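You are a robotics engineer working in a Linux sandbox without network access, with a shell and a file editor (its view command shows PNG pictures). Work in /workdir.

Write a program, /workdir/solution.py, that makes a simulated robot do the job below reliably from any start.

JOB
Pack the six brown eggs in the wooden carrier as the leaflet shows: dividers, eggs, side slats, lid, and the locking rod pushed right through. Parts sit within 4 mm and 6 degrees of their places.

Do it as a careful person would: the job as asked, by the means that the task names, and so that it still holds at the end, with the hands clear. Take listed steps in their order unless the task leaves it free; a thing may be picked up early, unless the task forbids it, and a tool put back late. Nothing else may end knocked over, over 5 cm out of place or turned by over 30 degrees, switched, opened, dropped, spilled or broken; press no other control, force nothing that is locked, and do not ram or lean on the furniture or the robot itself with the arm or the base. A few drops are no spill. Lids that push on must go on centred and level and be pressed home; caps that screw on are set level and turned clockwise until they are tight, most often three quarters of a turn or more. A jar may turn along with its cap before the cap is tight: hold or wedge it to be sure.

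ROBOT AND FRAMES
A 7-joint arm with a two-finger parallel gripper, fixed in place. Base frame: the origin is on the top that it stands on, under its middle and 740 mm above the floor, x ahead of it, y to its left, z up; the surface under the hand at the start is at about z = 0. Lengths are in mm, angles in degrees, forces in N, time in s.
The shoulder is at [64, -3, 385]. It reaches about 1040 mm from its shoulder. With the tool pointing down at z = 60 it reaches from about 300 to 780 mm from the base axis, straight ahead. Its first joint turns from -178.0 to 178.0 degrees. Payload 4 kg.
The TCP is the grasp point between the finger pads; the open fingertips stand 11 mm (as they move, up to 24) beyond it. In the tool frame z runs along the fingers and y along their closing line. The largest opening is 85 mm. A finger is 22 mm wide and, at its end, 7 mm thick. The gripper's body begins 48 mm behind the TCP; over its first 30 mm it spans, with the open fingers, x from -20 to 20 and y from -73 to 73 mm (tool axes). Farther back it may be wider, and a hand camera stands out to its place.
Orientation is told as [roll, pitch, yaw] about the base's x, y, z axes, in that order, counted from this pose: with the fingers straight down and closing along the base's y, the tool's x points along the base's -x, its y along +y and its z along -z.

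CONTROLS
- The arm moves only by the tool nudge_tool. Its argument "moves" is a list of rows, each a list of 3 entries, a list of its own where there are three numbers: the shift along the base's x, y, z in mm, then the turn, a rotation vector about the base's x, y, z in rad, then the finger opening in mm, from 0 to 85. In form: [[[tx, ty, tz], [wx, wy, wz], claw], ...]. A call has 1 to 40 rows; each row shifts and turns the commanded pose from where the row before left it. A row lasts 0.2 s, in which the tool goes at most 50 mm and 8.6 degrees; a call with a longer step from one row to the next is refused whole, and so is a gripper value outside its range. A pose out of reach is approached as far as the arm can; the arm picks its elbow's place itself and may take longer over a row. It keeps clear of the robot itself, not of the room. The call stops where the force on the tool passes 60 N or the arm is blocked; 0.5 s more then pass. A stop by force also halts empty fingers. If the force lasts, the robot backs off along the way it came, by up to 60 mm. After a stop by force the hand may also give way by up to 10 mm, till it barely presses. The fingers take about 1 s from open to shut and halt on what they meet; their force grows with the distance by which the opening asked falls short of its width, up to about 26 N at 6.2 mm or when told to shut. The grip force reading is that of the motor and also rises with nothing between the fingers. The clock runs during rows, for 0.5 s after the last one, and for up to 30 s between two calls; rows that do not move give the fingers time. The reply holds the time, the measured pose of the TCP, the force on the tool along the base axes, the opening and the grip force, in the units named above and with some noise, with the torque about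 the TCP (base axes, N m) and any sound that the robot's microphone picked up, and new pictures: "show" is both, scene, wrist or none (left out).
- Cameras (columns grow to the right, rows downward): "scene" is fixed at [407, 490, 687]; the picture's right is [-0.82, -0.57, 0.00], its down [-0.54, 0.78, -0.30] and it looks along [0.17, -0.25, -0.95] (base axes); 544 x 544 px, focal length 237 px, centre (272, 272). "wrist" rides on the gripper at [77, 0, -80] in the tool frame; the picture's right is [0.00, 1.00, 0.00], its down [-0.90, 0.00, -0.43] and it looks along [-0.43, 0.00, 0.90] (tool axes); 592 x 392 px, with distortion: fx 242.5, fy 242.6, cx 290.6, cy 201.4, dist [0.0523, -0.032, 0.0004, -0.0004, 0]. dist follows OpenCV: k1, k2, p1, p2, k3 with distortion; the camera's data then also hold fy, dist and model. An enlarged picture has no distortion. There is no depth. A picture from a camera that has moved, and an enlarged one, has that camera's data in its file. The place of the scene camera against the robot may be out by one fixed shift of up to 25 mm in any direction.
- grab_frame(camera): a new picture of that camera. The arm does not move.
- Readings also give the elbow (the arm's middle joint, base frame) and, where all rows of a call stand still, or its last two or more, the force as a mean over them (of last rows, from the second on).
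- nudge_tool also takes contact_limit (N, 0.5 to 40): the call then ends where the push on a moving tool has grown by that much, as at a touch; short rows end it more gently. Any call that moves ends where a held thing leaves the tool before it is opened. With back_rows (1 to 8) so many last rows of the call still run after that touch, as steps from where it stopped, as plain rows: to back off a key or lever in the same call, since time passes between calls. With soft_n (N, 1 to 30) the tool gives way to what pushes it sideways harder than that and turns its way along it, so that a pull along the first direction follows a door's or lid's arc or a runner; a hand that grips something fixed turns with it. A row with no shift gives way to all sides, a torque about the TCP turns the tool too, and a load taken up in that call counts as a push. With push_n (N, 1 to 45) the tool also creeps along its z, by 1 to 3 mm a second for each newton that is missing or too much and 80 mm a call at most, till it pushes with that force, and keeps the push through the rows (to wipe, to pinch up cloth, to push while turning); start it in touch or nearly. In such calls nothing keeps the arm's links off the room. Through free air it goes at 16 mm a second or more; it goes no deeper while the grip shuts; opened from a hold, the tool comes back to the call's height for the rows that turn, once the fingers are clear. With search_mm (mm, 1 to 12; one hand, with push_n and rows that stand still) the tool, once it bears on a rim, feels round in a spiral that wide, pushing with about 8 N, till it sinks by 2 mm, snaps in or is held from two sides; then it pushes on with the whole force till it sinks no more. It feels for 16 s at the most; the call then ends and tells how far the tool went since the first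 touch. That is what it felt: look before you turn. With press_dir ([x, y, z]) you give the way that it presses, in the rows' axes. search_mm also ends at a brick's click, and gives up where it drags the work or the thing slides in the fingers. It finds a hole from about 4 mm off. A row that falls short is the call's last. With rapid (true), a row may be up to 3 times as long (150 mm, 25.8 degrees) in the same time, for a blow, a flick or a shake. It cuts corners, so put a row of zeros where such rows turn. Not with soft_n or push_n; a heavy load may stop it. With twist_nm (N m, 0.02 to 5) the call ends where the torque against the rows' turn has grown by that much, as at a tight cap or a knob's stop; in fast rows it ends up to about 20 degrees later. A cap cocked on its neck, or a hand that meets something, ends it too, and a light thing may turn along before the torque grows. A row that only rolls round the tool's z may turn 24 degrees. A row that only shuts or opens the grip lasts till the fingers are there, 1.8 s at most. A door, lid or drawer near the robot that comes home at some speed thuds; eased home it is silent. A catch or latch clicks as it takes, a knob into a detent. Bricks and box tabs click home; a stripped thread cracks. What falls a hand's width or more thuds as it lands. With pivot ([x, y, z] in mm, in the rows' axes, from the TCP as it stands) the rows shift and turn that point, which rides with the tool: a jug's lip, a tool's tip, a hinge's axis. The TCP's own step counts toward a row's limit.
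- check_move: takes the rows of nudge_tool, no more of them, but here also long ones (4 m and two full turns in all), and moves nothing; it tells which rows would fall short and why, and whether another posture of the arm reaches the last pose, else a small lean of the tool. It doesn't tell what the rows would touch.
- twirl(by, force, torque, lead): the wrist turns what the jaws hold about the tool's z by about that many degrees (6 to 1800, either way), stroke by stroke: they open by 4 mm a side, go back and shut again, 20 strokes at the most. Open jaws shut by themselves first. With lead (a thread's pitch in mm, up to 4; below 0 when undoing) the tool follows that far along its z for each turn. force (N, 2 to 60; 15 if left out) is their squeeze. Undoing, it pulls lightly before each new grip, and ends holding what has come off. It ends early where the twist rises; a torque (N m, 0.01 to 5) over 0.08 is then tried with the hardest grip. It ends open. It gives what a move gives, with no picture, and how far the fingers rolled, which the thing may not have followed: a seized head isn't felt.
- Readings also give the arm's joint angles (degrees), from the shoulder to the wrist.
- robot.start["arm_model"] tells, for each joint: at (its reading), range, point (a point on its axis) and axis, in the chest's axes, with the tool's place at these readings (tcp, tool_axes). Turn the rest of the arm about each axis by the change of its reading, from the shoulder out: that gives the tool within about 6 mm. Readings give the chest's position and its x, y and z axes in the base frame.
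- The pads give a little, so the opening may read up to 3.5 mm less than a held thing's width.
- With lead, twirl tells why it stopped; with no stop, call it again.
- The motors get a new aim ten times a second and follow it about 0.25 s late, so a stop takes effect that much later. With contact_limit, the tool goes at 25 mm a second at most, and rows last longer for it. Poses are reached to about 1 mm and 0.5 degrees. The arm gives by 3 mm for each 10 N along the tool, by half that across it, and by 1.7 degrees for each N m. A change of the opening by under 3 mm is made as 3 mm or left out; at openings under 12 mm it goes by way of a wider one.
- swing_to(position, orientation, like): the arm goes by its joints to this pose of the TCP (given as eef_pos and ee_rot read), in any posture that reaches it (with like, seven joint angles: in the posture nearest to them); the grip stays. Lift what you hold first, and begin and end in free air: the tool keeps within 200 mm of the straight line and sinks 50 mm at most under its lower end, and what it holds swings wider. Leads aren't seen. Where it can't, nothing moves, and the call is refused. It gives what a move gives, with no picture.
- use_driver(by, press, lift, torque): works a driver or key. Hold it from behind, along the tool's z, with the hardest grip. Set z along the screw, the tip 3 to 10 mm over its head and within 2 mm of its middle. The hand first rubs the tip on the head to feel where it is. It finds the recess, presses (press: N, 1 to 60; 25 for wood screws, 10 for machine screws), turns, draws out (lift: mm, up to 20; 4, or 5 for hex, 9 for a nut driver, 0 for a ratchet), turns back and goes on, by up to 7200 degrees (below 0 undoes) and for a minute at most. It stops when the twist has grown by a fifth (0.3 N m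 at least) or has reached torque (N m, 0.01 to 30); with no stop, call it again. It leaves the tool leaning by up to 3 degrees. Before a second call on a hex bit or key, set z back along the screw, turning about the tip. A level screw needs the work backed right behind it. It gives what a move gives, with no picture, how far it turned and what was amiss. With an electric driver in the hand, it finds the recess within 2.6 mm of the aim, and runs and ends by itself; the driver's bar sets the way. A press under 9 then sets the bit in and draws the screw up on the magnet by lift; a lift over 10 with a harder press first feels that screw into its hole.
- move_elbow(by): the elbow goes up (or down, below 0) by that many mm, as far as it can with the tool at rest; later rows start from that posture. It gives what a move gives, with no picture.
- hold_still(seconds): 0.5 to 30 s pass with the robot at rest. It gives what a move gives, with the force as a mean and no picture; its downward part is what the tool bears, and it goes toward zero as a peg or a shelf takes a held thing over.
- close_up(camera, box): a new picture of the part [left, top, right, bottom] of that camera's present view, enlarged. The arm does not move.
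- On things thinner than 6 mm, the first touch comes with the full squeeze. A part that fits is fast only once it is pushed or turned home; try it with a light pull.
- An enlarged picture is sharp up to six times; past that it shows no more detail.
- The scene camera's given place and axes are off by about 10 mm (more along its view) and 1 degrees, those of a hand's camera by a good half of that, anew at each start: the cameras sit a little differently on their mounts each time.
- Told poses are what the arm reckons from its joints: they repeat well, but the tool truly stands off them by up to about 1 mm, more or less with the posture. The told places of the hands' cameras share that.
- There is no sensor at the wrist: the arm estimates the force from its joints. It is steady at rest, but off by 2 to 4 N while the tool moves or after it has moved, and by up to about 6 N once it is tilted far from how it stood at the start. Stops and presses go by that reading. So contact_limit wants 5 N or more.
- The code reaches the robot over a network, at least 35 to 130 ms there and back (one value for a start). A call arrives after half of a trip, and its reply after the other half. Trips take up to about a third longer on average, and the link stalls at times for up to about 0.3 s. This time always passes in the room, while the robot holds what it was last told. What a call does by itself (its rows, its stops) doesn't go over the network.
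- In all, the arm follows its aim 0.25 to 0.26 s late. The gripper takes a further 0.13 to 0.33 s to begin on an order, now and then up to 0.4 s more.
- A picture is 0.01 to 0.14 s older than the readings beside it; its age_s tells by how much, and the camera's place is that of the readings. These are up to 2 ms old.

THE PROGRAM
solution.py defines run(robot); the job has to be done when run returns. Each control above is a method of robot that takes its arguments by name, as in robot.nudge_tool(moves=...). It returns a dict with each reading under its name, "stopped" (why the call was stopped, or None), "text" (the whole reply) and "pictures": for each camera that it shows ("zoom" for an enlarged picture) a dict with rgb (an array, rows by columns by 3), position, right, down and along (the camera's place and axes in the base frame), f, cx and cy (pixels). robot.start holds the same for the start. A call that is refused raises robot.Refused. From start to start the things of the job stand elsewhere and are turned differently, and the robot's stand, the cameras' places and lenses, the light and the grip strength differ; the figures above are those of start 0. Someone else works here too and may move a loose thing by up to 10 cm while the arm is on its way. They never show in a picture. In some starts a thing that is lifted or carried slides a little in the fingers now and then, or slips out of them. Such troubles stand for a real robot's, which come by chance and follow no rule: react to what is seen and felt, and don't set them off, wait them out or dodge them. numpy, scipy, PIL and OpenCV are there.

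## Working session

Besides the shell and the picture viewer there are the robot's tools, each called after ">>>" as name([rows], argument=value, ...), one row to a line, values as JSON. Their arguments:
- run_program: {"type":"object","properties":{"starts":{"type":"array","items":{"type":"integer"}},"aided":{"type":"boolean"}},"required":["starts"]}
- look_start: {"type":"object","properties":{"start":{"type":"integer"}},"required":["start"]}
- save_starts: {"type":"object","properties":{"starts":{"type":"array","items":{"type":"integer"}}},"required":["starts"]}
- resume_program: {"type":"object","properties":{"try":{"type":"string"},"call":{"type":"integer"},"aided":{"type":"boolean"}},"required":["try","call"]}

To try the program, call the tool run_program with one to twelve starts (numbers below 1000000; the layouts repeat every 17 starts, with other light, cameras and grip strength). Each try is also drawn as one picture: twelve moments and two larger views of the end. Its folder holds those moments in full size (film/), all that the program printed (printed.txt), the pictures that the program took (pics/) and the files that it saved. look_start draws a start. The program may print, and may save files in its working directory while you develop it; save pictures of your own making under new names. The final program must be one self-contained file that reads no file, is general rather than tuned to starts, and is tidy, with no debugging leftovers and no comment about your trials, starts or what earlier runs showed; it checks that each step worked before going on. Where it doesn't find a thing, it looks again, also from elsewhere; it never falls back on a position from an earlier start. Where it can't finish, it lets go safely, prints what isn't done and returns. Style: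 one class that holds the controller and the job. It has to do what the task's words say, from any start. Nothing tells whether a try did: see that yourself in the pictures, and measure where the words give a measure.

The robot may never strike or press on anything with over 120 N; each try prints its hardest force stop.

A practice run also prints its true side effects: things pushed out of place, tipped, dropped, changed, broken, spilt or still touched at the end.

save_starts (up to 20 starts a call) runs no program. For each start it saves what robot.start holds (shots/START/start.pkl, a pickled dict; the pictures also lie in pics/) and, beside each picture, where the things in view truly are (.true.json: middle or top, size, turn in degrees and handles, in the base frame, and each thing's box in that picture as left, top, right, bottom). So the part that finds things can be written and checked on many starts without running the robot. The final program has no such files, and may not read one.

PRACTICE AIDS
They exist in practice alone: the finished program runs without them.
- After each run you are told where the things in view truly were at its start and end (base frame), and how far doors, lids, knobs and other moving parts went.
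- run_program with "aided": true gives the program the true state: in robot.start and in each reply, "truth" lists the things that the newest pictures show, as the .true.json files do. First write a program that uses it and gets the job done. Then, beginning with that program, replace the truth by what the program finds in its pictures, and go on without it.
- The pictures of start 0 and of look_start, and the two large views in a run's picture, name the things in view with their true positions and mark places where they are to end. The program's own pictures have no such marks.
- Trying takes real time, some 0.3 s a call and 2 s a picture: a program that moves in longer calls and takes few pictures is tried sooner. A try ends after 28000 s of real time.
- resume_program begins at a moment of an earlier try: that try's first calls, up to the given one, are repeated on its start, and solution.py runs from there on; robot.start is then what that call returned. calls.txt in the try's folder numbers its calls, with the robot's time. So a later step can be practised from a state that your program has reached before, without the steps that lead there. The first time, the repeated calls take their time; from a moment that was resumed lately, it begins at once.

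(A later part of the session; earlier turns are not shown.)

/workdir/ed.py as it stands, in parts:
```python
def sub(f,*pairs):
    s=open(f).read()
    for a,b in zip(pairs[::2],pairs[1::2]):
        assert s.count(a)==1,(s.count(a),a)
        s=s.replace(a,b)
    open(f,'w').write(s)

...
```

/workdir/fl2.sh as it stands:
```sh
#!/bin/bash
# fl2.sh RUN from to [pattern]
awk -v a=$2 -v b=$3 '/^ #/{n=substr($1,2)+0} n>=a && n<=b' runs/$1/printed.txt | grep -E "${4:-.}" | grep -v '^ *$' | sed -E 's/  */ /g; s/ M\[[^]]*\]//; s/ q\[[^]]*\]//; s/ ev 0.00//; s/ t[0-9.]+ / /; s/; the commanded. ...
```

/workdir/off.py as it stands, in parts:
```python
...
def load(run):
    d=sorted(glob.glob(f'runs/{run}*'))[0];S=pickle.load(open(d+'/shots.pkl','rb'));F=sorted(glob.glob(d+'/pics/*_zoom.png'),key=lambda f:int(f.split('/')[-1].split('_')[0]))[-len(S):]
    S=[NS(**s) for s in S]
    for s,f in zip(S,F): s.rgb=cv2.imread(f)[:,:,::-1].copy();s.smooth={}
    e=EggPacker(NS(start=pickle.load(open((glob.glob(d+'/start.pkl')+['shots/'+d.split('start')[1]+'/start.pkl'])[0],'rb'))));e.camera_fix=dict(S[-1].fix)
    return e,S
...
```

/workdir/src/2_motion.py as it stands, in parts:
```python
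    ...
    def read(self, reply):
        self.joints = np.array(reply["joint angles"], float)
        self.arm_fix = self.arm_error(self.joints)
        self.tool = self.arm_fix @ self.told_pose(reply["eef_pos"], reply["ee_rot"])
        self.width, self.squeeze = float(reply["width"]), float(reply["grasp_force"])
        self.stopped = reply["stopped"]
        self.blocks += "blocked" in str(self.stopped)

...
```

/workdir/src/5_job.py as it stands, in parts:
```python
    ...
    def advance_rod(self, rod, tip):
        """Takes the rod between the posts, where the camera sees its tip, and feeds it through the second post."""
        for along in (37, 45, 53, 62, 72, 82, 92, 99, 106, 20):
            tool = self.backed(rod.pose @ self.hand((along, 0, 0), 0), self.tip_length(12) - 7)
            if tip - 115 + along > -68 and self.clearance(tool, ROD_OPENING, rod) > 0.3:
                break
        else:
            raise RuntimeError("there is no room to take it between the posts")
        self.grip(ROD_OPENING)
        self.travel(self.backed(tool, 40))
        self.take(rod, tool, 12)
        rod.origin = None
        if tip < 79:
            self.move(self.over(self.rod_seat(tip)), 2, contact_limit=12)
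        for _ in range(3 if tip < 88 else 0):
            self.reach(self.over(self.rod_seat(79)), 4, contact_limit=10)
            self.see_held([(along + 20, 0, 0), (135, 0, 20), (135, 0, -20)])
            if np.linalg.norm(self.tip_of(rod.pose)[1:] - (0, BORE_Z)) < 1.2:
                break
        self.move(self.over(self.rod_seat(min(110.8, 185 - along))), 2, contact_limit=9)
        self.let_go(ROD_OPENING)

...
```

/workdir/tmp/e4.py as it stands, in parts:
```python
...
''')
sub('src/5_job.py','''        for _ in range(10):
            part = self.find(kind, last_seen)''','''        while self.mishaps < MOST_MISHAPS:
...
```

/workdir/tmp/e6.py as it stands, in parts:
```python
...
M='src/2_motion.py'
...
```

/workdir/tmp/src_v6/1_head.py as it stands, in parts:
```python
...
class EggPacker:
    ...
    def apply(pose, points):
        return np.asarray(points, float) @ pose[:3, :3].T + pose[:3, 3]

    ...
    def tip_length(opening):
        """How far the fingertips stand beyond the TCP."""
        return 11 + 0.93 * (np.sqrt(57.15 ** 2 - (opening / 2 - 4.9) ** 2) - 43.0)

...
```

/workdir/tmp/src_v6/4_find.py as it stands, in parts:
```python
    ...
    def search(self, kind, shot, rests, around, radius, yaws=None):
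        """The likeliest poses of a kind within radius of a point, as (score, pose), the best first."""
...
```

```bash
cd /workdir; ./fl2.sh 061_start170 705 900 '.' 170 | grep -v "TRUTH \(brown\|side\|short\|long\)" | head -110
```

```text
 #706 nudge p[522.3,131.4,209.1] r[0.2,24.8,113.9] F[-0.3,-0.1,-0.6] w85.1 g0.1 
 #707 swing p[522.4,131.8,304.6] r[0.0,25.1,114.0] F[-0.8,0.7,0.0] w85.1 g0.0 
 #708 swing p[474.7,109.1,308.6] r[0.1,16.4,151.0] F[-0.5,1.7,-0.2] w85.1 g0.1 
 #709 swing p[323.9,70.9,314.8] r[0.1,5.9,-165.0] F[-0.3,-0.4,1.5] w85.1 g0.1 
 #711 swing p[373.1,-29.8,314.8] r[0.0,1.8,-164.8] F[-0.8,1.5,0.4] w85.1 g0.1 
 #713 swing p[361.9,91.6,314.7] r[0.1,1.9,-164.7] F[-0.6,-0.9,0.5] w85.1 g0.1 
 #714 swing p[316.2,182.9,314.7] r[0.1,1.9,-164.8] F[-0.8,0.0,1.0] w85.1 g0.0 
 cand [234,235,236] rod*:0.9[292,64,28,45,0,0] rod:0.5[145,-77,27,-138,0,0] rod:0.4[270,80,27,60,0,0] rod:0.4[302,53,28,37,0,0] rod:0.4[246,89,27,74,0,0] rod:0.3[143,58,2
 noted rod [292.0 64.6 28.0 45.8 -0. -0. ]
 #716 nudge p[316.3,182.7,314.7] r[0.1,1.9,-164.8] F[-0.7,-0.1,1.1] w24.8 g0.1 
 #717 swing p[318.2,120.7,309.6] r[-4.1,1.1,-149.6] F[-0.8,1.3,0.8] w24.8 g0.0 
 #718 swing p[289.2,53.1,304.7] r[-8.0,0.0,-134.1] F[0.5,-0.5,0.5] w24.8 g0.1 
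 #719 swing p[289.0,52.8,244.9] r[-8.1,-0.1,-134.1] F[0.1,-0.1,1.0] w24.8 g0.1 
 #720 swing p[289.6,54.0,194.2] r[-8.1,-0.1,-134.1] F[0.3,1.3,0.0] w24.8 g0.0 
 #721 nudge p[289.0,53.2,171.5] r[-8.0,0.0,-134.1] F[1.1,1.8,1.5] w24.8 g0.0 
 fit rod [237] approach sup 0.8 ev 0.8 d[0.2 -0.3 -0.0 0.0 0.0 -0. ] -> [292.5 64.5 27.9 45.9 -0. 8. ] 
 #723 nudge p[289.2,53.6,91.4] r[-8.0,-0.1,-134.1] F[0.3,0.5,0.9] w24.8 g0.1 
 fit rod [238] approach sup 0.9 ev 0.7 d[0.3 -0.0 0.1 0.0 0.1 0. ] -> [292.8 64.8 28.1 45.9 0.1 8. ] 
 #725 nudge p[289.2,54.6,63.3] r[-8.0,-0.1,-134.1] F[0.6,0.2,0.9] w24.8 g0.0 
 settle 1 [[0.3,0.3,-0.6]]
 #726 nudge p[287.1,56.4,41.9] r[-8.0,0.0,-134.1] F[-0.1,-0.1,0.7] w24.8 g0.1 
 #727 nudge p[286.9,56.5,41.9] r[-8.0,0.0,-134.1] F[0.1,-0.1,1.3] w11.5 g20.6 
 #728 nudge p[286.6,56.7,69.4] r[-8.0,0.0,-134.1] F[0.4,-1.2,-0.8] w11.5 g20.6 
 #729 nudge p[286.6,56.7,69.3] r[-8.0,0.0,-134.1] F[0.5,-1.1,-0.8] w11.5 g20.2 
 #730 nudge p[286.6,56.5,195.0] r[-8.0,0.0,-134.1] F[0.7,0.4,0.5] w11.5 g20.6 
 #731 swing p[415.2,74.0,222.5] r[-3.0,15.7,-147.7] F[0.4,0.5,0.5] w11.5 g21.1 
 #732 swing p[492.9,60.6,238.3] r[-0.1,25.1,-156.2] F[-1.7,0.1,0.9] w11.5 g20.9 
 TRUTH locking rod [506,67,230] -161.0 115
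 fit carrier [239,240] see_carrier sup 0.7 d[0.0 -0.3 0.1 0.0 0. -0. ] -> [544.3 82.9 0.1 24.0 0. -0. ] 
 #735 swing p[441.7,36.9,223.7] r[-0.1,16.9,-155.9] F[-0.6,-0.2,0.6] w11.5 g21.3 
 #736 swing p[333.8,-10.8,194.9] r[0.1,0.1,-156.0] F[0.3,1.3,1.3] w11.5 g20.7 
 TRUTH locking rod [343,-7,181] 117.0 90
 fit carrier [241,242,243] see_carrier sup 0.8 d[0.0 0.2 0.1 -0.0 -0. -0. ] -> [544.2 83.1 0.1 24.0 -0. -0. ] 
 fit rod [241,242,243] see_held sup 0.9 d[0.2 0.1 0.4 0.0 -0.1 -0. ] -> [343.2 -6.5 181.5 24.0 -0.1 -0.1] hand [10.0 0.1 -13.4 0.0 -0.0 -0. ]
 fit rod [241,242,243] see_held sup 0.8 d[0.3 0.1 0.6 0.0 -0.1 -0. ] -> [343.3 -6.4 181.6 24.0 -0.1 -0.1] hand [10.1 0.1 -13.2 0.0 -0.0 0. ]
 fit rod [241,242,243] see_held sup 0.9 d[0.1 0.1 0.0 0.0 -0.1 -0. ] -> [343.2 -6.5 181.1 24.0 -0.1 -0.1] hand [10. 0.1 -13.8 0.0 0.0 0. ]
 #740 nudge p[333.8,-10.7,124.3] r[0.1,0.1,-156.0] F[-0.8,0.5,0.3] w11.5 g20.9 
 TRUTH locking rod [343,-7,110] 118.0 90
 fit carrier [244,245,246] see_carrier sup 0.8 d[-0.0 -0.4 0.1 -0.0 0. 0. ] -> [544.4 82.7 0.1 24.0 0. 0. ] 
 fit rod [244,245,246] see_held sup 0.9 d[-0.1 0.1 0.3 0.0 -0.0 -0. ] -> [343.1 -6.4 110.8 24.0 -0.1 -0.1] hand [9.8 0.1 -13.4 0.0 0.0 -0. ]
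 fit rod [244,245,246] see_held sup 0.9 d[-0.1 0.1 0.4 0.0 -0.0 -0. ] -> [343.0 -6.4 110.9 24.0 -0.1 -0.1] hand [9.8 0.1 -13.3 0.0 0.0 0. ]
 fit rod [244] see_held sup 1.0 d[-0.1 0.1 0. 0. 0. -0. ] -> [343.0 -6.4 110.5 24. -0.1 -0.1] hand [9.8 0.1 -13.8 0. 0.0 0. ]
 #744 nudge p[339.3,-8.7,124.1] r[0.1,0.1,-156.0] F[-1.7,1.0,0.8] w11.5 g21.0 
 settle 1 [[-0.3,0.0,-0.0],[-0.3,0.0,-0.2]]
 #745 nudge p[354.6,-1.3,123.6] r[0.1,0.1,-156.0] F[0.9,1.3,0.2] w11.5 g20.3 
 TRUTH locking rod [363,3,110] 118.0 90
 fit carrier [248,249] see_carrier sup 0.8 d[-0. -0.0 0.1 0.0 0. -0. ] -> [544.4 82.6 0.1 24.0 0. -0. ] 
 fit rod [247,248,249] feed_rod sup 0.8 d[-1.7 -0.2 -0.2 0.4 -0.4 -0. ] -> [362.4 1.9 109.6 24.4 -0.5 -0.1] hand [8.0 -0.2 -14.0 0.4 -0.3 -0. ]
 #749 nudge p[374.9,7.4,123.5] r[0.1,0.1,-156.0] F[-1.8,0.1,-0.6] w11.5 g20.7 
 TRUTH locking rod [384,12,110] 118.0 90
 fit carrier [251,252] see_carrier sup 0.8 d[0.0 -0.0 0.0 0.0 0. -0. ] -> [544.4 82.6 0.0 24.0 0. -0. ] 
 fit rod [250,251,252] feed_rod sup 0.8 d[-0.2 0.0 0.4 0.1 -0.0 -0. ] -> [383.9 11.5 110.1 24.1 -0.1 -0.1] hand [9.6 0.0 -13.3 0.1 -0.0 0. ]
 #753 nudge p[442.3,37.3,123.5] r[0.1,0.1,-156.0] F[-0.6,-0.3,-0.4] w11.5 g21.0 
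 #754 nudge p[441.6,36.8,121.3] r[0.0,7.1,-155.9] F[-0.7,1.5,-0.3] w11.5 g21.2 
 #755 nudge p[441.6,36.8,121.2] r[0.0,7.1,-155.9] F[-0.8,1.5,-0.2] w25.5 g0.1 
 #756 nudge p[436.5,34.9,161.1] r[0.0,7.1,-155.9] F[-1.5,-0.2,0.6] w25.5 g0.2 
 #757 nudge p[436.6,35.0,194.4] r[0.0,7.1,-156.0] F[-0.9,0.4,1.9] w25.5 g0.1 
 #758 swing p[473.9,70.5,216.5] r[-0.1,13.4,158.8] F[-1.0,0.2,1.0] w25.5 g0.0 
 #759 swing p[435.9,78.6,238.2] r[0.1,20.0,114.1] F[0.2,0.2,-1.2] w25.5 g0.0 
 TRUTH locking rod [452,42,108] -174.0 98
 fit carrier [253,254,255] see_carrier sup 0.7 d[0.1 0.5 0.1 -0.0 0. -0.0] -> [544.3 83.1 0.1 24.0 0. -0.0] 
 fit rod [253,254,255] see_rod sup 0.8 ev 0.9 d[0.2 -0.4 -0.6 0.0 -0.5 -0. ] -> [451.9 41.5 108.2 24.1 -8.5 -0.0] 
 fit rod [253,254,255] see_rod sup 0.6 ev 0.6 d[1.8 -0.5 3.4 0.1 -2.8 -0. ] -> [453.2 41.9 113.9 24.2 -2.8 -0. ] 
 #763 nudge p[435.9,78.5,238.2] r[0.2,20.0,114.1] F[0.2,0.2,-1.1] w25.5 g0.1 
 #764 swing p[493.5,78.3,213.4] r[0.1,13.4,166.6] F[-2.6,0.6,0.8] w25.5 g0.1 
 #765 swing p[477.5,53.1,194.7] r[0.0,8.7,-156.1] F[-0.3,0.4,0.7] w25.5 g0.0 
 #766 nudge p[476.9,52.8,169.7] r[0.0,8.6,-156.1] F[0.1,0.4,1.5] w25.5 g0.1 
 #767 nudge p[479.8,54.0,151.9] r[0.0,8.6,-156.1] F[-0.7,0.0,1.8] w25.5 g0.0 
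 settle 1 [[0.1,0.0,-0.5]]
 #768 nudge p[482.8,55.7,129.9] r[0.0,8.6,-156.1] F[0.7,0.0,2.3] w25.5 g0.1 
 #769 nudge p[482.8,55.7,130.0] r[0.0,8.7,-156.1] F[0.6,0.0,2.4] w11.5 g16.4 
 #770 nudge p[484.2,56.3,126.3] r[-0.1,0.1,-156.0] F[-1.5,0.8,0.6] w11.5 g17.1 
 #771 nudge p[544.2,83.1,126.5] r[-0.2,0.0,-156.1] F[-4.0,-0.6,1.5] w11.5 g16.8 
 TRUTH egg carrier [561,91,64] 24.0 0
 TRUTH carrier lid [562,90,87] 24.0 0
 TRUTH locking rod [510,68,110] 108.0 90
 fit carrier [256,257,258] see_carrier sup 0.3 d[4.0 -0.4 -0.1 -0.2 0. -0. ] -> [548.2 84.3 -0.1 23.7 0. -0. ] 
 fit carrier [256,257,258] see_carrier sup 0.3 d[0.5 0.1 0.0 -0.6 -0. -0. ] -> [522.9 73.7 0.0 23.3 -0. -0. ] 
 fit carrier [256,257,258] see_carrier sup 0.2 d[0.8 -1. 0.0 0.2 0. 0. ] -> [555.3 60.6 0.0 24.2 0. 0. ] 
 fit carrier [256,257,258] see_carrier sup 0.3 d[-0.7 -0. -0.1 -0.3 0. -0.0] -> [527.2 75.5 -0.1 23.7 0. -0.0] 
 fit carrier [256,257,258] see_carrier sup 0.3 d[2.6 -0.8 0.1 0.1 0. 0.0] -> [554.4 67.0 0.1 24.1 0. 0.0] 
 fit carrier [256,257,258] see_carrier sup 0.3 d[3.3 -0.3 0.0 -0.0 0. 0. ] -> [536.5 79.3 0.0 23.9 0. 0. ] 
 fit carrier [256,257,258] see_carrier sup 0.2 d[4.2 -3.3 0.1 1.0 0. -0. ] -> [554.5 70.8 0.1 25.0 0. -0. ] 
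 fit carrier [256,257,258] see_carrier sup 0.3 d[-2.4 -0.4 0.0 -0.0 -0. 0. ] -> [536.8 79.3 0.0 23.9 -0. 0. ] 
 fit carrier [256,257,258] see_carrier sup 0.3 d[2.2 5.6 0.0 0.0 0. -0. ] -> [546.6 83.7 0.0 24.1 0. -0. ] 
 fit carrier [256,257,258] see_carrier sup 0.4 d[2.2 -0.1 0.0 -0.1 0. -0.0] -> [552. 86.3 0.0 23.9 0. -0.0] 
 fit carrier [256,257,258] see_carrier sup 0.2 d[4.6 -4.5 -0.0 -1.9 -0. -0. ] -> [548.1 86.3 -0.0 22.0 -0. -0. ] 
 fit carrier [256,257,258] see_carrier sup 0.5 d[-3.6 -0.2 -0. -0.0 -0. -0.0] -> [552.0 86.3 -0. 24.0 -0. -0.0] 
 fit carrier [256,257,258] see_carrier sup 0.3 d[0.5 -1.1 0.0 -0.3 0. -0. ] -> [540.4 93.3 0.0 23.6 0. -0. ] 
 fit carrier [256,257,258] see_carrier sup 0.8 d[0.1 -0.2 0.2 -0.1 -0. -0. ] -> [561.0 90.3 0.2 23.9 -0. -0. ] 
 fit carrier [256,257,258] see_carrier sup 0.3 d[3.1 0.0 -0.0 -1.4 0. -0. ] -> [539.9 100.9 -0.0 22.6 0. -0. ] 
 fit carrier [256,257,258] see_carrier sup 0.5 d[3.9 -0.1 -0.0 0.0 0. -0.0] -> [569.9 94.3 -0.0 24.0 0. -0.0] 
 fit carrier [256,257,258] see_carrier sup 0.3 d[2.3 1.9 0.0 -0.0 0. -0. ] -> [535.9 107.8 0.0 23.9 0. -0. ] 
 fit rod [256,257,258] see_held sup 0.9 d[-0.1 -0.1 0.1 0.1 0.0 0. ] -> [510.3 68.1 110.3 24.0 0.1 0.2 ] hand [-37.3 -0.1 -16.2 0.1 0.2 0. ]
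 fit rod [256,257,258] see_held sup 0.9 d[-0.1 0.0 0.3 0.0 0.1 0. ] -> [510.3 68.3 110.5 23.9 0.3 0.2 ] hand [-37.3 0.0 -15.9 0.0 0.3 0. ]
 fit rod [256,257,258] see_held sup 0.9 d[-0.1 -0.0 0.0 0.0 0.0 0. ] -> [510.3 68.2 110.1 23.9 0.2 0.2 ] hand [-37.3 -0.0 -16.3 0.0 0.2 0. ]
 #775 nudge p[591.2,103.5,126.7] r[-0.1,0.2,-156.0] F[-1.8,0.1,1.6] w11.5 g16.7 
 #776 nudge p[591.1,103.5,126.7] r[-0.1,0.2,-156.0] F[-1.8,0.2,1.5] w24.8 g0.0 
 #777 nudge p[590.9,103.9,167.2] r[-0.1,0.2,-156.0] F[-1.2,1.5,1.6] w24.8 g0.1 
 #778 nudge p[590.6,104.1,194.8] r[-0.1,0.2,-156.0] F[-1.2,1.9,1.3] w24.8 g0.1 
 #779 swing p[595.2,147.9,221.2] r[0.1,11.5,151.3] F[-1.1,0.7,0.8] w24.4 g0.1 
 #780 swing p[540.6,125.6,239.7] r[0.2,20.0,113.8] F[-1.1,1.6,-0.9] w24.4 g0.1 
 TRUTH egg carrier [570,96,64] 24.0 0
 TRUTH carrier lid [571,95,87] 24.0 0
 TRUTH locking rod [557,90,109] 114.0 90
 fit carrier [259,260,261] see_carrier sup 0.5 d[0.7 -0.1 0.1 0.2 0. 0. ] -> [561.8 90.4 0.1 24.1 0. 0. ] 
 fit carrier [259,260,261] see_carrier sup 0.2 d[-0.3 0.4 0.0 0.2 -0. -0.0] -> [538.5 80.8 0.0 24.1 -0. -0.0] 
 fit carrier [259,260,261] see_carrier sup 0.3 d[3.9 0.3 0.1 -0.1 0. 0. ] -> [574.2 70.3 0.1 23.7 0. 0. ] 
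 fit carrier [259,260,261] see_carrier sup 0.3 d[0.9 0.3 -0.1 0.2 -0. -0. ] -> [545.3 83.7 -0.1 24.1 -0. -0. ] 
 fit carrier [259,260,261] see_carrier sup 0.3 d[-2.2 0.4 0.1 -0.0 0. 0. ] -> [566.0 73.3 0.1 23.8 0. 0. ] 
```

```bash
cd /workdir && python3 - <<'EOF'
from ed import sub
sub('src/5_job.py', '''        """Takes the rod between the posts, where the camera sees its tip, and feeds it through the second post."""
''', '''        """Takes the rod between the posts, where the camera sees its tip, and feeds it through the second post.

        The grip is shallow, so that the fingertips pass over the lid's handle.
        """
''', "self.tip_length(12) - 7)", "self.tip_length(12) - 4)")
EOF
grep -n "tip_length(12)" src/5_job.py
python3 - <<'EOF'
import re,glob
# lowest hand height while feeding the rod between the posts, over earlier dev runs
for d in sorted(glob.glob('/workdir/runs/06[1]_start*')+glob.glob('/workdir/runs/057_start*')+glob.glob('/workdir/runs/042_start*')):
    t=open(d+'/printed.txt').read()
    i=t.rfind('see_held'); 
    m=re.search(r'#\d+ nudge t[\d.]+ p\[[^,]+, [^,]+, ([\d.]+)\]',t[i:])
    h=re.findall(r'hand \[([^\]]+)\]',t[:i+400])[-1].split()[:3]
    print(d[-12:],m.group(1),h,end=' | ')
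EOF
```

```text
638:            grasp = self.backed(self.hand((along, 0, 0), 0, tilt), self.tip_length(12) - depth)
716:            tool = self.backed(rod.pose @ self.hand((along, 0, 0), 0), self.tip_length(12) - 4)
042_start142 126.9 ['-37.51', '0.', '-16.8'] | 042_start144 127.4 ['-71.97', '-0.', '-17.52'] | 042_start148 127.4 ['-37.24', '0.', '-16.97'] | 042_start150 127.2 ['-36.35', '0.', '-17.01'] | 042_start151 127.5 ['-36.85', '0.', '-17.49'] | 042_start152 127.2 ['-36.72', '0.', '-16.64'] | 042_start153 127.7 ['-36.66', '0.', '-17.81'] | 042_start154 127.1 ['-36.44', '0.', '-17.12'] | 042_start155 127.6 ['-37.57', '0.', '-17.69'] | 042_start156 127.4 ['-72.57', '0.', '-17.04'] | 057_start157 126.7 ['-36.81', '0.', '-17.01'] | 057_start158 126.9 ['-36.73', '0.', '-17.42'] | 057_start159 127.0 ['-36.72', '-0.', '-17.09'] | 057_start160 126.9 ['-52.85', '-0.', '-16.42'] | 057_start161 126.6 ['-36.69', '0.', '-16.81'] | 057_start162 126.8 ['-36.76', '0.', '-16.78'] | 061_start163 126.5 ['-36.93', '-0.', '-16.74'] | 061_start164 128.0 ['-36.88', '-0.', '-17.12'] | 061_start165 126.9 ['-36.37', '0.', '-17.33'] | 061_start166 127.5 ['-37.25', '0.', '-17.18'] | 061_start167 128.1 ['-36.97', '0.', '-17.2'] | 061_start168 127.2 ['-81.75', '0.', '-16.88'] | 061_start169 128.1 ['-36.98', '0.', '-17.51'] | 061_start170 126.7 ['-37.33', '-0.02', '-16.31'] | 
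```

```bash
cd /workdir && n=$(grep -B1 "Trouble with the short" runs/061_start168/printed.txt | grep -oE "^ #[0-9]+" | tr -d ' #'); echo $n; ./fl2.sh 061_start168 $((n-50)) $((n)) '.' 150 | grep -v "see_carrier" | head -70
```

```text
236
 #188 nudge p[487.5,119.8,81.9] r[0.0,21.9,140.3] F[-0.3,1.8,2.0] w4.0 g41.1 
 fit short [51,52,53] see_held sup 0.7 d[0.1 -0.1 0.0 0.0 -0. 0.0] -> [505.8 104.8 48.4 -39.6 0.1 0.0] hand [9.4 -0.1 -40.0 0.0 22.0 0.0]
 fit short [51,52,53] see_held sup 0.8 d[-0.3 -0.0 2.6 0. 3.7 0. ] -> [505.4 105.1 51.0 -39.6 3.9 0.0] hand [9.9 -0.0 -37.4 0. 25.8 0. ]
 fit short [51,52] see_held sup 0.7 d[-0.8 -0.0 -0. 0. 0. 0. ] -> [504.7 105.6 51.1 -39.6 3.9 0.0] hand [9.1 -0.1 -37.0 0. 25.8 0. ]
 #192 nudge p[487.0,120.7,77.9] r[0.1,26.1,140.2] F[-1.4,1.7,0.6] w4.0 g41.7 
 fit short [54,55,56] see_held sup 0.8 d[0.0 -0.0 0.0 0.0 -0.0 0.0] -> [505.9 105.0 48.8 -39.7 -0.2 -0.0] hand [9.2 -0.0 -37.0 0.0 25.8 0.0]
 fit short [54,55,56] see_held sup 0.8 d[-0.6 -0.1 2.9 0. 3.1 0. ] -> [505.4 105.5 51.7 -39.8 2.9 -0.0] hand [9.9 -0.1 -34.1 0. 29.0 0. ]
 fit short [54,55] see_held sup 0.8 d[-0.3 -0.0 -0. 0. 0. 0. ] -> [505.0 105.7 51.8 -39.8 2.9 -0.0] hand [9.5 -0.1 -33.9 0. 29.0 0. ]
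 #196 nudge p[486.8,120.4,73.5] r[-0.3,29.1,140.0] F[-0.8,0.7,0.1] w4.0 g41.0 
 fit short [57,58,59] see_held sup 0.8 d[0.2 -0.1 0.0 0.0 0. 0.0] -> [506.1 104.5 48.7 -39.7 -0.0 0.3] hand [9.8 -0.1 -33.9 0.0 29.0 0.0]
 fit short [57,58,59] see_held sup 0.8 d[-0.4 -0.1 1.7 0. 2.7 0. ] -> [505.6 105. 50.3 -39.8 2.6 0.2] hand [10.0 -0.1 -32.1 0. 31.7 0. ]
 fit short [57,58] see_held sup 0.8 d[-0.4 -0.1 -0. 0. 0. 0. ] -> [505.6 104.9 48.6 -39.8 -0.0 0.2] hand [9.2 -0.1 -33.7 0. 29.0 0. ]
 #200 nudge p[486.9,120.5,67.4] r[-0.3,29.1,140.0] F[-1.1,1.8,2.9] w4.0 g41.0 
 settle 1 [[-0.1,0.0,-0.5],[-0.1,0.0,-0.4]]
 #201 nudge p[486.7,121.0,55.5] r[-0.2,29.3,140.0] F[-0.3,1.0,1.9] w4.0 g41.5 stopped in row 7: the force on the tool changed by as much as was asked
 #202 nudge p[487.2,120.3,83.4] r[0.3,29.1,140.3] F[0.3,0.7,-0.4] w4.0 g41.3 
 #203 nudge p[487.4,119.6,73.7] r[0.3,29.1,140.3] F[-1.2,1.0,0.1] w4.0 g41.1 
 TRUTH short divider [507,103,59] -40.0 167
 TRUTH short divider [469,60,26] -40.0 180
 fit short [60,61,62] see_held sup 0.6 d[0.5 -0.0 0.3 0.0 -0.0 -0. ] -> [506.5 103.7 49.1 -39.7 -0.0 -0.2] hand [9.8 -0.0 -33.6 0.0 29.0 0.0]
 fit short [60,61,62] see_held sup 0.8 d[0. -0.1 2.7 0. -4.4 -0. ] -> [506.1 103.9 51.6 -39.8 -4.5 -0.2] hand [10.5 -0.1 -31.3 0. 24.5 0. ]
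 fit short [60,61] see_held sup 0.8 d[-0.0 -0.0 0. 0. -0. 0. ] -> [506.1 103.9 51.6 -39.7 -4.5 -0.2] hand [10.5 -0.1 -31.3 0.0 24.5 0. ]
 #207 nudge p[489.1,118.7,72.7] r[0.4,24.3,140.3] F[-1.3,1.0,0.8] w4.0 g41.3 
 TRUTH short divider [508,103,56] -40.0 171
 fit short [63,64,65] see_held sup 0.8 d[0. -0.2 -0.0 0.1 -0. 0. ] -> [506.2 104.2 48.6 -39.7 0.2 -0.3] hand [10.5 -0.2 -31.3 0.1 24.5 0.0]
 fit short [63,64,65] see_held sup 0.8 d[0.3 -0.1 -0.7 0.0 -0.3 -0. ] -> [506.6 104.0 47.9 -39.8 -0.0 -0.3] hand [10.5 -0.1 -32.1 0.0 24.2 0. ]
 fit short [63,64] see_held sup 0.8 d[-0.0 -0.1 -0. 0. -0. -0. ] -> [506.3 104.3 48.6 -39.8 0.2 -0.3] hand [10.5 -0.1 -31.3 0. 24.5 0. ]
 #211 nudge p[488.1,118.6,66.8] r[0.4,24.4,140.4] F[-1.0,1.5,1.4] w4.0 g41.0 
 #212 nudge p[488.6,118.9,66.6] r[0.4,24.4,140.3] F[-0.3,2.0,1.1] w4.0 g40.9 
 #213 nudge p[488.7,118.9,66.5] r[0.4,24.4,140.3] F[-0.2,0.8,0.8] w4.0 g41.2 
 #214 nudge p[488.7,119.2,67.6] r[0.4,24.4,140.3] F[0.3,0.2,0.3] w4.0 g41.5 
 settle 4 [[0.3,0.1,0.7],[0.3,0.1,0.4]]
 #215 nudge p[488.9,119.5,56.3] r[0.0,24.7,140.1] F[-0.2,1.4,2.6] w4.0 g41.7 stopped in row 6: the force on the tool changed by as much as was asked
 #216 nudge p[488.4,119.4,82.4] r[0.5,24.3,140.3] F[-0.9,1.5,-1.1] w4.0 g41.3 
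 #217 nudge p[487.4,118.8,72.7] r[0.5,24.3,140.3] F[-0.4,0.4,0.8] w4.0 g41.7 
 TRUTH short divider [506,104,57] -40.0 167
 fit short [66,67,68] see_held sup 0.7 d[0.3 -0.1 0.2 0.0 -0. 0.0] -> [504.9 104.1 48.9 -39.7 0.2 -0.3] hand [10.9 -0.1 -31.2 0.1 24.5 0.0]
 fit short [66,67,68] see_held sup 0.7 d[-0.2 -0.0 1.7 0. -0.2 -0. ] -> [504.4 104.5 50.4 -39.8 0.0 -0.4] hand [11.0 -0.0 -29.5 0. 24.3 -0. ]
 fit short [66,67] see_held sup 0.8 d[0.6 -0.0 0. 0. -0. 0. ] -> [505.1 104.0 48.6 -39.8 0.2 -0.4] hand [11.1 -0.0 -31.5 0. 24.5 0. ]
 #221 nudge p[487.5,118.9,67.3] r[0.5,24.3,140.3] F[-0.7,1.1,1.6] w4.0 g41.4 
 #222 nudge p[487.6,119.8,67.3] r[0.5,24.3,140.3] F[-1.3,1.2,-0.3] w4.0 g41.4 
 #223 nudge p[487.6,119.8,67.0] r[0.5,24.3,140.3] F[-1.4,1.4,0.3] w4.0 g41.2 
 #224 nudge p[488.1,119.8,66.4] r[0.5,24.3,140.3] F[-1.5,2.2,0.7] w4.0 g41.5 
 settle 4 [[-0.1,0.0,-0.3],[-0.1,0.0,-0.8]]
 #225 nudge p[488.6,119.7,56.0] r[0.4,24.7,140.2] F[-0.6,0.7,1.5] w4.0 g41.4 stopped in row 7: the force on the tool changed by as much as was asked
 #226 nudge p[488.2,120.0,82.5] r[0.3,24.0,140.2] F[-0.3,0.8,0.1] w4.0 g41.5 
 #227 nudge p[487.2,119.3,73.0] r[-0.1,24.3,140.0] F[-0.5,1.6,1.5] w4.0 g41.6 
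 fit short [69,70,71] see_held sup 0.8 d[-0.0 -0.0 0.0 0.0 -0.0 0.0] -> [504.9 104.6 49.0 -39.8 0.2 0.1] hand [11.1 -0.0 -31.4 0.0 24.5 0.0]
 fit short [69,70,71] see_held sup 0.7 d[-1.5 -0.1 3.3 0. -3.0 0. ] -> [503.8 105.5 52.3 -39.9 -2.7 0.1] hand [11.1 -0.1 -27.8 0. 21.5 0.0]
 fit short [69,70] see_held sup 0.8 d[0.0 -0.0 0. 0. -0. -0. ] -> [505.1 104.6 48.9 -39.9 0.2 0.1] hand [11.1 -0.0 -31.5 0. 24.5 0. ]
 #231 nudge p[487.8,119.8,66.6] r[-0.1,24.3,140.0] F[-0.6,1.4,2.1] w4.0 g40.9 
 #232 nudge p[487.8,119.8,66.7] r[-0.1,24.3,140.0] F[-0.2,1.8,1.1] w4.0 g41.4 
 #233 nudge p[488.1,118.7,66.8] r[-0.1,24.3,140.0] F[-0.7,1.7,-0.5] w4.0 g40.8 
 #234 nudge p[488.0,119.8,66.9] r[-0.1,24.3,140.0] F[-1.1,1.5,0.4] w4.0 g41.2 
 settle 4 [[-0.3,0.1,0.1],[-0.3,0.1,-0.3]]
 #235 nudge p[488.1,119.6,56.0] r[-0.1,24.3,140.0] F[-1.4,1.1,1.5] w4.0 g41.3 stopped in row 7: the force on the tool changed by as much as was asked
 #236 nudge p[487.9,120.0,82.9] r[-0.1,24.3,140.0] F[-0.4,1.0,-0.1] w4.0 g41.4 
Trouble with the short divider: it does not go into its slots.
```

```bash
cd /workdir && ./fl2.sh 061_start168 165 187 '.' 150 | grep -v "see_carrier" | head -40; echo ...; ./fl2.sh 061_start168 237 300 'TRUTH|RESULT|noted|stopped|FIND|hand' 150 | head -30
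```

```text
 #165 swing p[549.3,-82.3,201.5] r[0.2,23.3,179.7] F[-0.4,1.5,0.9] w24.0 g0.0 
 #166 swing p[536.3,-119.7,200.2] r[0.1,23.3,-173.6] F[-1.3,2.2,0.5] w24.0 g0.1 
 #167 swing p[466.2,-207.7,197.6] r[0.4,22.7,-156.9] F[-0.7,1.9,1.2] w24.0 g0.2 
 #168 swing p[348.3,-275.3,194.5] r[0.4,22.2,-140.5] F[-0.3,1.7,1.1] w24.0 g0.0 
 #169 nudge p[348.2,-274.5,171.2] r[0.3,22.1,-140.5] F[-0.1,1.6,2.6] w24.0 g0.1 
 fit short [46] approach sup 0.6 ev 0.5 d[0.0 -0.2 0.0 -0.0 -0. 0.0] -> [376.0 -253.1 10.3 39.2 -0. -0.3] 
 #171 nudge p[348.3,-274.8,91.2] r[0.4,22.1,-140.5] F[-1.0,0.5,1.9] w24.0 g0.1 
 fit short [47] approach sup 0.8 ev 0.8 d[0.1 0.1 -0.0 0.0 -0. 0.0] -> [376.1 -252.9 10.3 39.3 -0. -0.3] 
 #173 nudge p[351.1,-272.4,64.1] r[0.3,22.1,-140.5] F[-0.4,1.1,2.7] w24.0 g0.1 
 settle 1 [[0.7,0.3,0.2]]
 #174 nudge p[357.4,-267.4,43.7] r[0.3,22.1,-140.5] F[-1.0,0.4,2.7] w24.0 g0.1 
 #175 nudge p[357.4,-267.4,43.8] r[0.4,22.1,-140.5] F[-1.0,0.3,2.8] w4.0 g41.2 
 #176 nudge p[357.2,-267.6,83.2] r[0.4,22.1,-140.5] F[-0.8,2.8,0.5] w4.0 g41.3 
 #177 nudge p[356.8,-267.9,194.9] r[0.4,22.1,-140.5] F[0.2,1.2,-0.1] w4.0 g40.8 
 #178 nudge p[421.9,-92.7,194.4] r[0.4,22.1,-140.5] F[-1.2,0.8,0.5] w4.0 g41.0 
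 #179 swing p[509.5,-39.6,195.0] r[0.3,22.1,-166.8] F[-0.8,0.9,1.8] w4.0 g41.0 
 #180 swing p[526.6,-14.1,195.2] r[0.1,22.0,-177.0] F[-1.9,1.6,-0.5] w4.0 g41.1 
 #181 swing p[530.0,-5.5,194.0] r[0.0,22.0,179.9] F[-1.7,0.6,-0.1] w4.0 g40.6 
 #182 swing p[534.1,13.0,194.7] r[0.2,21.8,173.3] F[0.2,1.4,0.1] w4.0 g41.1 
 #183 swing p[534.4,32.7,195.0] r[0.0,21.8,166.5] F[-0.1,0.0,0.1] w4.0 g41.0 
 #184 swing p[488.0,120.2,194.4] r[0.0,21.9,140.3] F[-0.7,0.4,0.0] w4.0 g41.0 
 fit short [48,49,50] see_held sup 0.8 d[0.2 -0.0 0.1 -0.0 -0.0 0.0] -> [506.3 105.1 161.1 -39.6 0.1 0.1 ] hand [9.4 -0.0 -39.9 -0.0 22.0 0.0]
 fit short [48,49,50] see_held sup 0.8 d[0.2 -0.0 0.2 -0. -0.2 0.0] -> [506.3 105.1 161.2 -39.6 -0.0 0.0] hand [9.5 -0.0 -39.8 -0. 21.8 0. ]
 fit short [48,49] see_held sup 0.8 d[0.0 -0.0 -0. 0. 0. 0. ] -> [506.2 105.2 160.9 -39.6 0.1 0.0] hand [9.2 -0.0 -40.0 0. 22.0 0. ]
...
 #246 nudge p[358.4,-266.7,51.1] r[0.3,24.6,-140.8] F[-1.8,2.0,2.0] w4.0 g41.1 stopped in row 17: the force on the tool changed by as much as was aske
 noted rack [325.2 -191.1 0.0 39.3 0.0 -0.0]
 noted slat [274.3 -129.3 10.2 39.1 0. -0.6]
 noted slat [299.7 -160.3 10.1 39.2 0.0 -0.6]
 noted short [381.0 -249.1 10.1 39.0 0.0 -0.3]
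 noted rod [194.4 -124.9 27.9 44.6 -0. 0. ]
 noted lid [621.9 327.9 2.7 38.1 0.0 0.0]
 noted board [740.3 180.4 0.9 36.8 0.0 -0.0]
 noted egg [823.5 195.6 35.9 36.8 0.9 0.4 ]
 noted egg [778.4 255.6 36.1 36.8 0.0 0.1]
 noted egg [718.3 210.6 35.9 36.8 1.1 0.3]
 noted egg [658.2 165.6 36.2 36.8 1.1 0.4]
 noted egg [703.2 105.6 36.1 36.8 1.2 0.6]
 noted egg [763.4 150.6 35.9 36.8 1.1 0.6]
FIND short 4
```

```bash
cd /workdir && cat > tmp/slides.py <<'EOF'
import re,glob,pickle,sys,numpy as np
from scipy.spatial.transform import Rotation as R
N={"long":("long divider",84.5,14),"short":("short divider",55,14),"slat":("side slat",90,15.5),"lid":("carrier lid",100,15)}
num=lambda s:np.array([float(x) for x in re.findall(r'-?\d+\.?\d*(?:e-?\d+)?',s)])
for d in sorted(x for a in sys.argv[1:] for x in glob.glob(f"runs/{a}_start*")):
    try: S=pickle.load(open(d+"/shots.pkl","rb"))
    except Exception: continue
    L=re.findall(r'fit (long|short|slat|lid) (\[\d+, \d+, \d+\]) see_held sup ([\d.]+) ev [\d.]+ d(\[[^\]]*\]) -> (\[[^\]]*\])',open(d+"/printed.txt").read())
    for a,b in zip(L,L[1:]):
        if a[1]!=b[1]: continue
        k=a[0]; name,half,mid=N[k]; dd=num(b[3])
        sh=np.linalg.norm(dd[:3])+np.radians(np.abs(dd[3:]).max())*half
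        if sh<2.5: continue
        T=[t for t in S[int(num(a[1])[2])]['truth'] if t['name']==name]
        err=[]
        for e in (a,b):
            p=num(e[4]); M=R.from_euler("ZYX",p[3:],degrees=True); c=p[:3]+M.apply([0,0,mid]); tilt=np.degrees(np.arccos(M.as_matrix()[2,2]))
            t=min(T,key=lambda t:np.linalg.norm(c-t['centre'])) if T else None
            err.append(None if t is None else round(float(np.linalg.norm(c-t['centre'])+np.radians(abs(min(t['tilt'],180-t['tilt'])-tilt))*half),1))
        print(d[5:].replace("start",""),k,a[1].split(',')[0][1:],a[2],b[2],"%+.2f"%(float(b[2])-float(a[2])),"shift %.1f z%d"%(sh,num(b[4])[2]),"err",*err, "TRUE" if err[0] and err[1]<err[0]-1 else "false" if err[0] is not None and err[1]>err[0]+1 else "?")
EOF
python3 tmp/slides.py 036 037 038 039 042 057 061 | sort -k6,6g | awk '$6>-0.005' | head -90
```

```text
039_143 slat 224 0.94 0.94 +0.00 shift 4.1 z60 err 1.3 2.5 false
042_151 short 48 0.94 0.94 +0.00 shift 2.9 z163 err 127.5 130.0 false
057_159 slat 231 0.90 0.90 +0.00 shift 2.5 z61 err 0.4 2.5 false
061_166 short 38 0.90 0.90 +0.00 shift 2.9 z163 err 0.9 3.2 false
061_168 short 57 0.81 0.81 +0.00 shift 4.4 z50 err 58.1 60.4 false
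042_144 slat 206 0.91 0.92 +0.01 shift 2.6 z155 err 303.0 303.0 ?
061_168 short 51 0.79 0.81 +0.02 shift 6.4 z51 err 58.1 61.7 false
061_168 short 54 0.81 0.83 +0.02 shift 6.1 z51 err 58.4 61.1 false
061_163 slat 221 0.91 0.94 +0.03 shift 3.6 z62 err 1.8 2.2 ?
042_154 slat 217 0.62 0.66 +0.04 shift 2.9 z77 err 0.7 3.0 false
039_149 slat 181 0.78 0.83 +0.05 shift 5.4 z77 err 6.4 1.7 TRUE
042_152 long 42 0.63 0.68 +0.05 shift 3.9 z47 err 3.3 1.5 TRUE
057_159 slat 238 0.79 0.84 +0.05 shift 3.6 z156 err 3.6 3.2 ?
057_160 slat 191 0.75 0.83 +0.08 shift 4.3 z159 err 1.7 3.6 false
037_134 short 51 0.72 0.83 +0.11 shift 2.8 z47 err 3.3 1.0 TRUE
039_142 slat 190 0.70 0.81 +0.11 shift 4.7 z61 err 5.4 1.0 TRUE
039_143 slat 215 0.89 1.00 +0.11 shift 4.9 z153 err 6.5 2.7 TRUE
061_168 short 60 0.68 0.80 +0.12 shift 7.1 z51 err 16.5 15.1 TRUE
036_115 slat 237 0.69 0.82 +0.13 shift 5.0 z154 err 4.1 1.8 TRUE
036_120 long 56 0.63 0.76 +0.13 shift 3.6 z162 err 3.2 2.4 ?
042_152 slat 214 0.77 0.90 +0.13 shift 7.2 z63 err 6.5 1.1 TRUE
042_154 short 38 0.79 0.92 +0.13 shift 5.9 z159 err 7.1 1.4 TRUE
036_120 slat 356 0.66 0.81 +0.15 shift 5.9 z65 err 4.8 2.4 TRUE
037_131 short 51 0.60 0.75 +0.15 shift 4.8 z46 err 5.5 1.1 TRUE
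039_142 short 41 0.72 0.87 +0.15 shift 7.3 z157 err 7.6 1.4 TRUE
057_157 short 49 0.59 0.75 +0.16 shift 10.9 z156 err 12.1 2.0 TRUE
057_159 short 73 0.54 0.70 +0.16 shift 6.1 z46 err 6.5 1.0 TRUE
039_142 short 38 0.70 0.88 +0.18 shift 6.4 z159 err 7.6 1.8 TRUE
042_144 short 54 0.62 0.80 +0.18 shift 5.5 z158 err 6.0 1.4 TRUE
057_157 short 62 0.65 0.83 +0.18 shift 9.1 z158 err 8.8 0.7 TRUE
057_159 short 60 0.54 0.72 +0.18 shift 6.1 z46 err 5.4 0.9 TRUE
042_156 long 28 0.56 0.75 +0.19 shift 3.9 z156 err 4.5 1.6 TRUE
061_164 slat 260 0.52 0.71 +0.19 shift 8.3 z64 err 6.5 4.2 TRUE
061_170 slat 194 0.41 0.60 +0.19 shift 10.8 z61 err 7.8 4.2 TRUE
061_167 long 39 0.49 0.69 +0.20 shift 3.1 z157 err 4.5 2.4 TRUE
037_136 slat 197 0.63 0.85 +0.22 shift 8.5 z83 err 6.0 2.1 TRUE
039_143 slat 237 0.71 0.93 +0.22 shift 4.0 z82 err 4.0 1.1 TRUE
036_115 short 65 0.58 0.82 +0.24 shift 6.5 z158 err 6.0 1.0 TRUE
037_136 slat 194 0.46 0.70 +0.24 shift 11.0 z60 err 6.9 6.7 ?
061_164 slat 241 0.72 0.96 +0.24 shift 4.4 z65 err 4.8 0.9 TRUE
037_134 slat 204 0.58 0.83 +0.25 shift 6.0 z153 err 6.4 1.6 TRUE
037_132 slat 197 0.65 0.91 +0.26 shift 4.1 z82 err 4.1 1.7 TRUE
037_133 slat 184 0.59 0.85 +0.26 shift 7.3 z63 err 7.4 0.7 TRUE
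061_164 slat 263 0.64 0.90 +0.26 shift 4.9 z82 err 3.9 1.1 TRUE
039_144 short 64 0.57 0.84 +0.27 shift 5.3 z158 err 4.7 0.8 TRUE
061_170 slat 197 0.59 0.86 +0.27 shift 7.4 z82 err 5.8 1.7 TRUE
042_142 long 28 0.45 0.76 +0.31 shift 3.6 z156 err 4.1 0.8 TRUE
042_152 slat 205 0.66 0.97 +0.31 shift 7.0 z152 err 6.1 0.4 TRUE
036_120 long 47 0.54 0.86 +0.32 shift 10.4 z173 err 5.8 1.7 TRUE
061_165 slat 232 0.58 0.90 +0.32 shift 3.0 z159 err 3.3 1.7 TRUE
039_144 lid 350 0.55 0.89 +0.34 shift 6.2 z154 err 382.3 380.0 TRUE
061_167 lid 244 0.47 0.81 +0.34 shift 5.5 z156 err 7.0 1.7 TRUE
036_115 short 107 0.51 0.88 +0.37 shift 7.4 z158 err 7.0 0.6 TRUE
036_120 slat 350 0.51 0.88 +0.37 shift 4.6 z77 err 4.9 0.8 TRUE
061_166 slat 204 0.57 0.98 +0.41 shift 7.0 z153 err 7.4 1.5 TRUE
039_115 slat 233 0.49 0.94 +0.45 shift 21.7 z157 err 20.2 2.3 TRUE
```

```bash
cd /workdir && grep -n "clearer" -B25 -A25 src/5_job.py | head -120; cat mk.sh
```

```text
162-    def shows_carrier(self, shot):
163-        """Whether enough of the carrier is in the picture and not hidden by the hand."""
164-        return len(self.visible_edges(self.carrier, self.carrier.pose, shot)) > 40
165-
166-    def see_held(self, zoom):
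167-        """Measures the carrier and the held part anew. Tells whether either has moved."""
168-        part = self.held
169-        if part.kind == "egg":
170-            self.grip_gently()
171-        shots = self.held_shots(zoom)
172-        if part.kind == "rod":
173-            if self.shows_carrier(shots[1]):
174-                self.see_carrier(shots)
175-        elif not self.see_carrier(shots):
176-            self.find_carrier()
177-            return True
178-        before = part.pose
179-        if not self.edge_on(self.tool):
180-            across = np.abs(part.in_hand[1, :3]) > 0.7
181-            between_pads = (*np.where(across, 0.3, 12), *np.where(across, 10, 0.05))
182-            spread = (3, 1, 3, 8, 8, 0.01) if part.kind == "egg" else between_pads
183-            unmoved = self.fit(part, shots, (0.5, 0.5, 0.5, 0.2, 0.2, 0.2), 1.6)[1]
184-            pose, support = self.fit(part, shots, spread, 1.3 * max(spread[:3]))
185-            if max(support, unmoved) < 0.4:
186-                raise RuntimeError("it is not to be seen in the hand")
187:            clearer = support > unmoved + (0.06 if part.kind == "rod" else 0)
188:            if part.kind == "egg" or clearer and self.farthest_shift(part, pose) > 2.5:
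189-                part.pose = pose
190-        if part.kind in PLATES:
191-            self.refine(part, shots[:2], (4, 0.3, 0.05, 0.02, 0.02, 0.02), 5, 0.3)
192-        elif part.kind == "lid":
193-            self.refine(part, shots[:2], (1, 1, 0.5, 0.5, 0.5, 0.3), 3, 0.3)
194-        elif part.kind == "rod":
195-            # The edge of a post that hides the tip would be taken for the tip.
196-            tip = self.apply(part.pose, [(x, 0, 0) for x in (109, 115, 121, 127)])
197-            clear = [shot for shot in shots if (self.unhidden(shot, tip, part) == self.in_picture(shot, tip)).all()]
198-            self.refine(part, clear, (8, 0.3, 0.1, 0.01, 0.1, 0.05), 10, 0.3)
199-        part.in_hand = self.inv(self.tool) @ part.pose
200-        return self.farthest_shift(part, before) > (5 if part.kind == "egg" else 2.5)
201-
202-    def over(self, seat, by=0.0):
203-        """The tool pose that holds the part so far above a seat in the carrier."""
204-        return self.raised(self.carrier.pose @ seat @ self.inv(self.held.in_hand), by)
205-
206-    def bring(self, seat, by, zoom):
207-        """Carries the held part to hover above its seat, until it is seen to lie still in the fingers."""
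208-        for _ in range(6):
209-            if np.linalg.norm((self.over(seat, by) - self.tool)[:3, 3]) > 40 or self.edge_on(self.tool):
210-                high = self.overhead(self.over(seat), TRAVEL_Z)
211-                turns = [self.turned(high, (0, 0, turn), high[:3, 3]) for turn in (0, 25, -25, 45, -45)]
212-                shown = next((tool for tool in turns if self.reachable(tool) and not self.edge_on(tool)), turns[0])
213-                self.travel(shown)
#!/bin/bash
cat src/[0-9]*.py "$@" > solution.py && python3 -m py_compile solution.py
```

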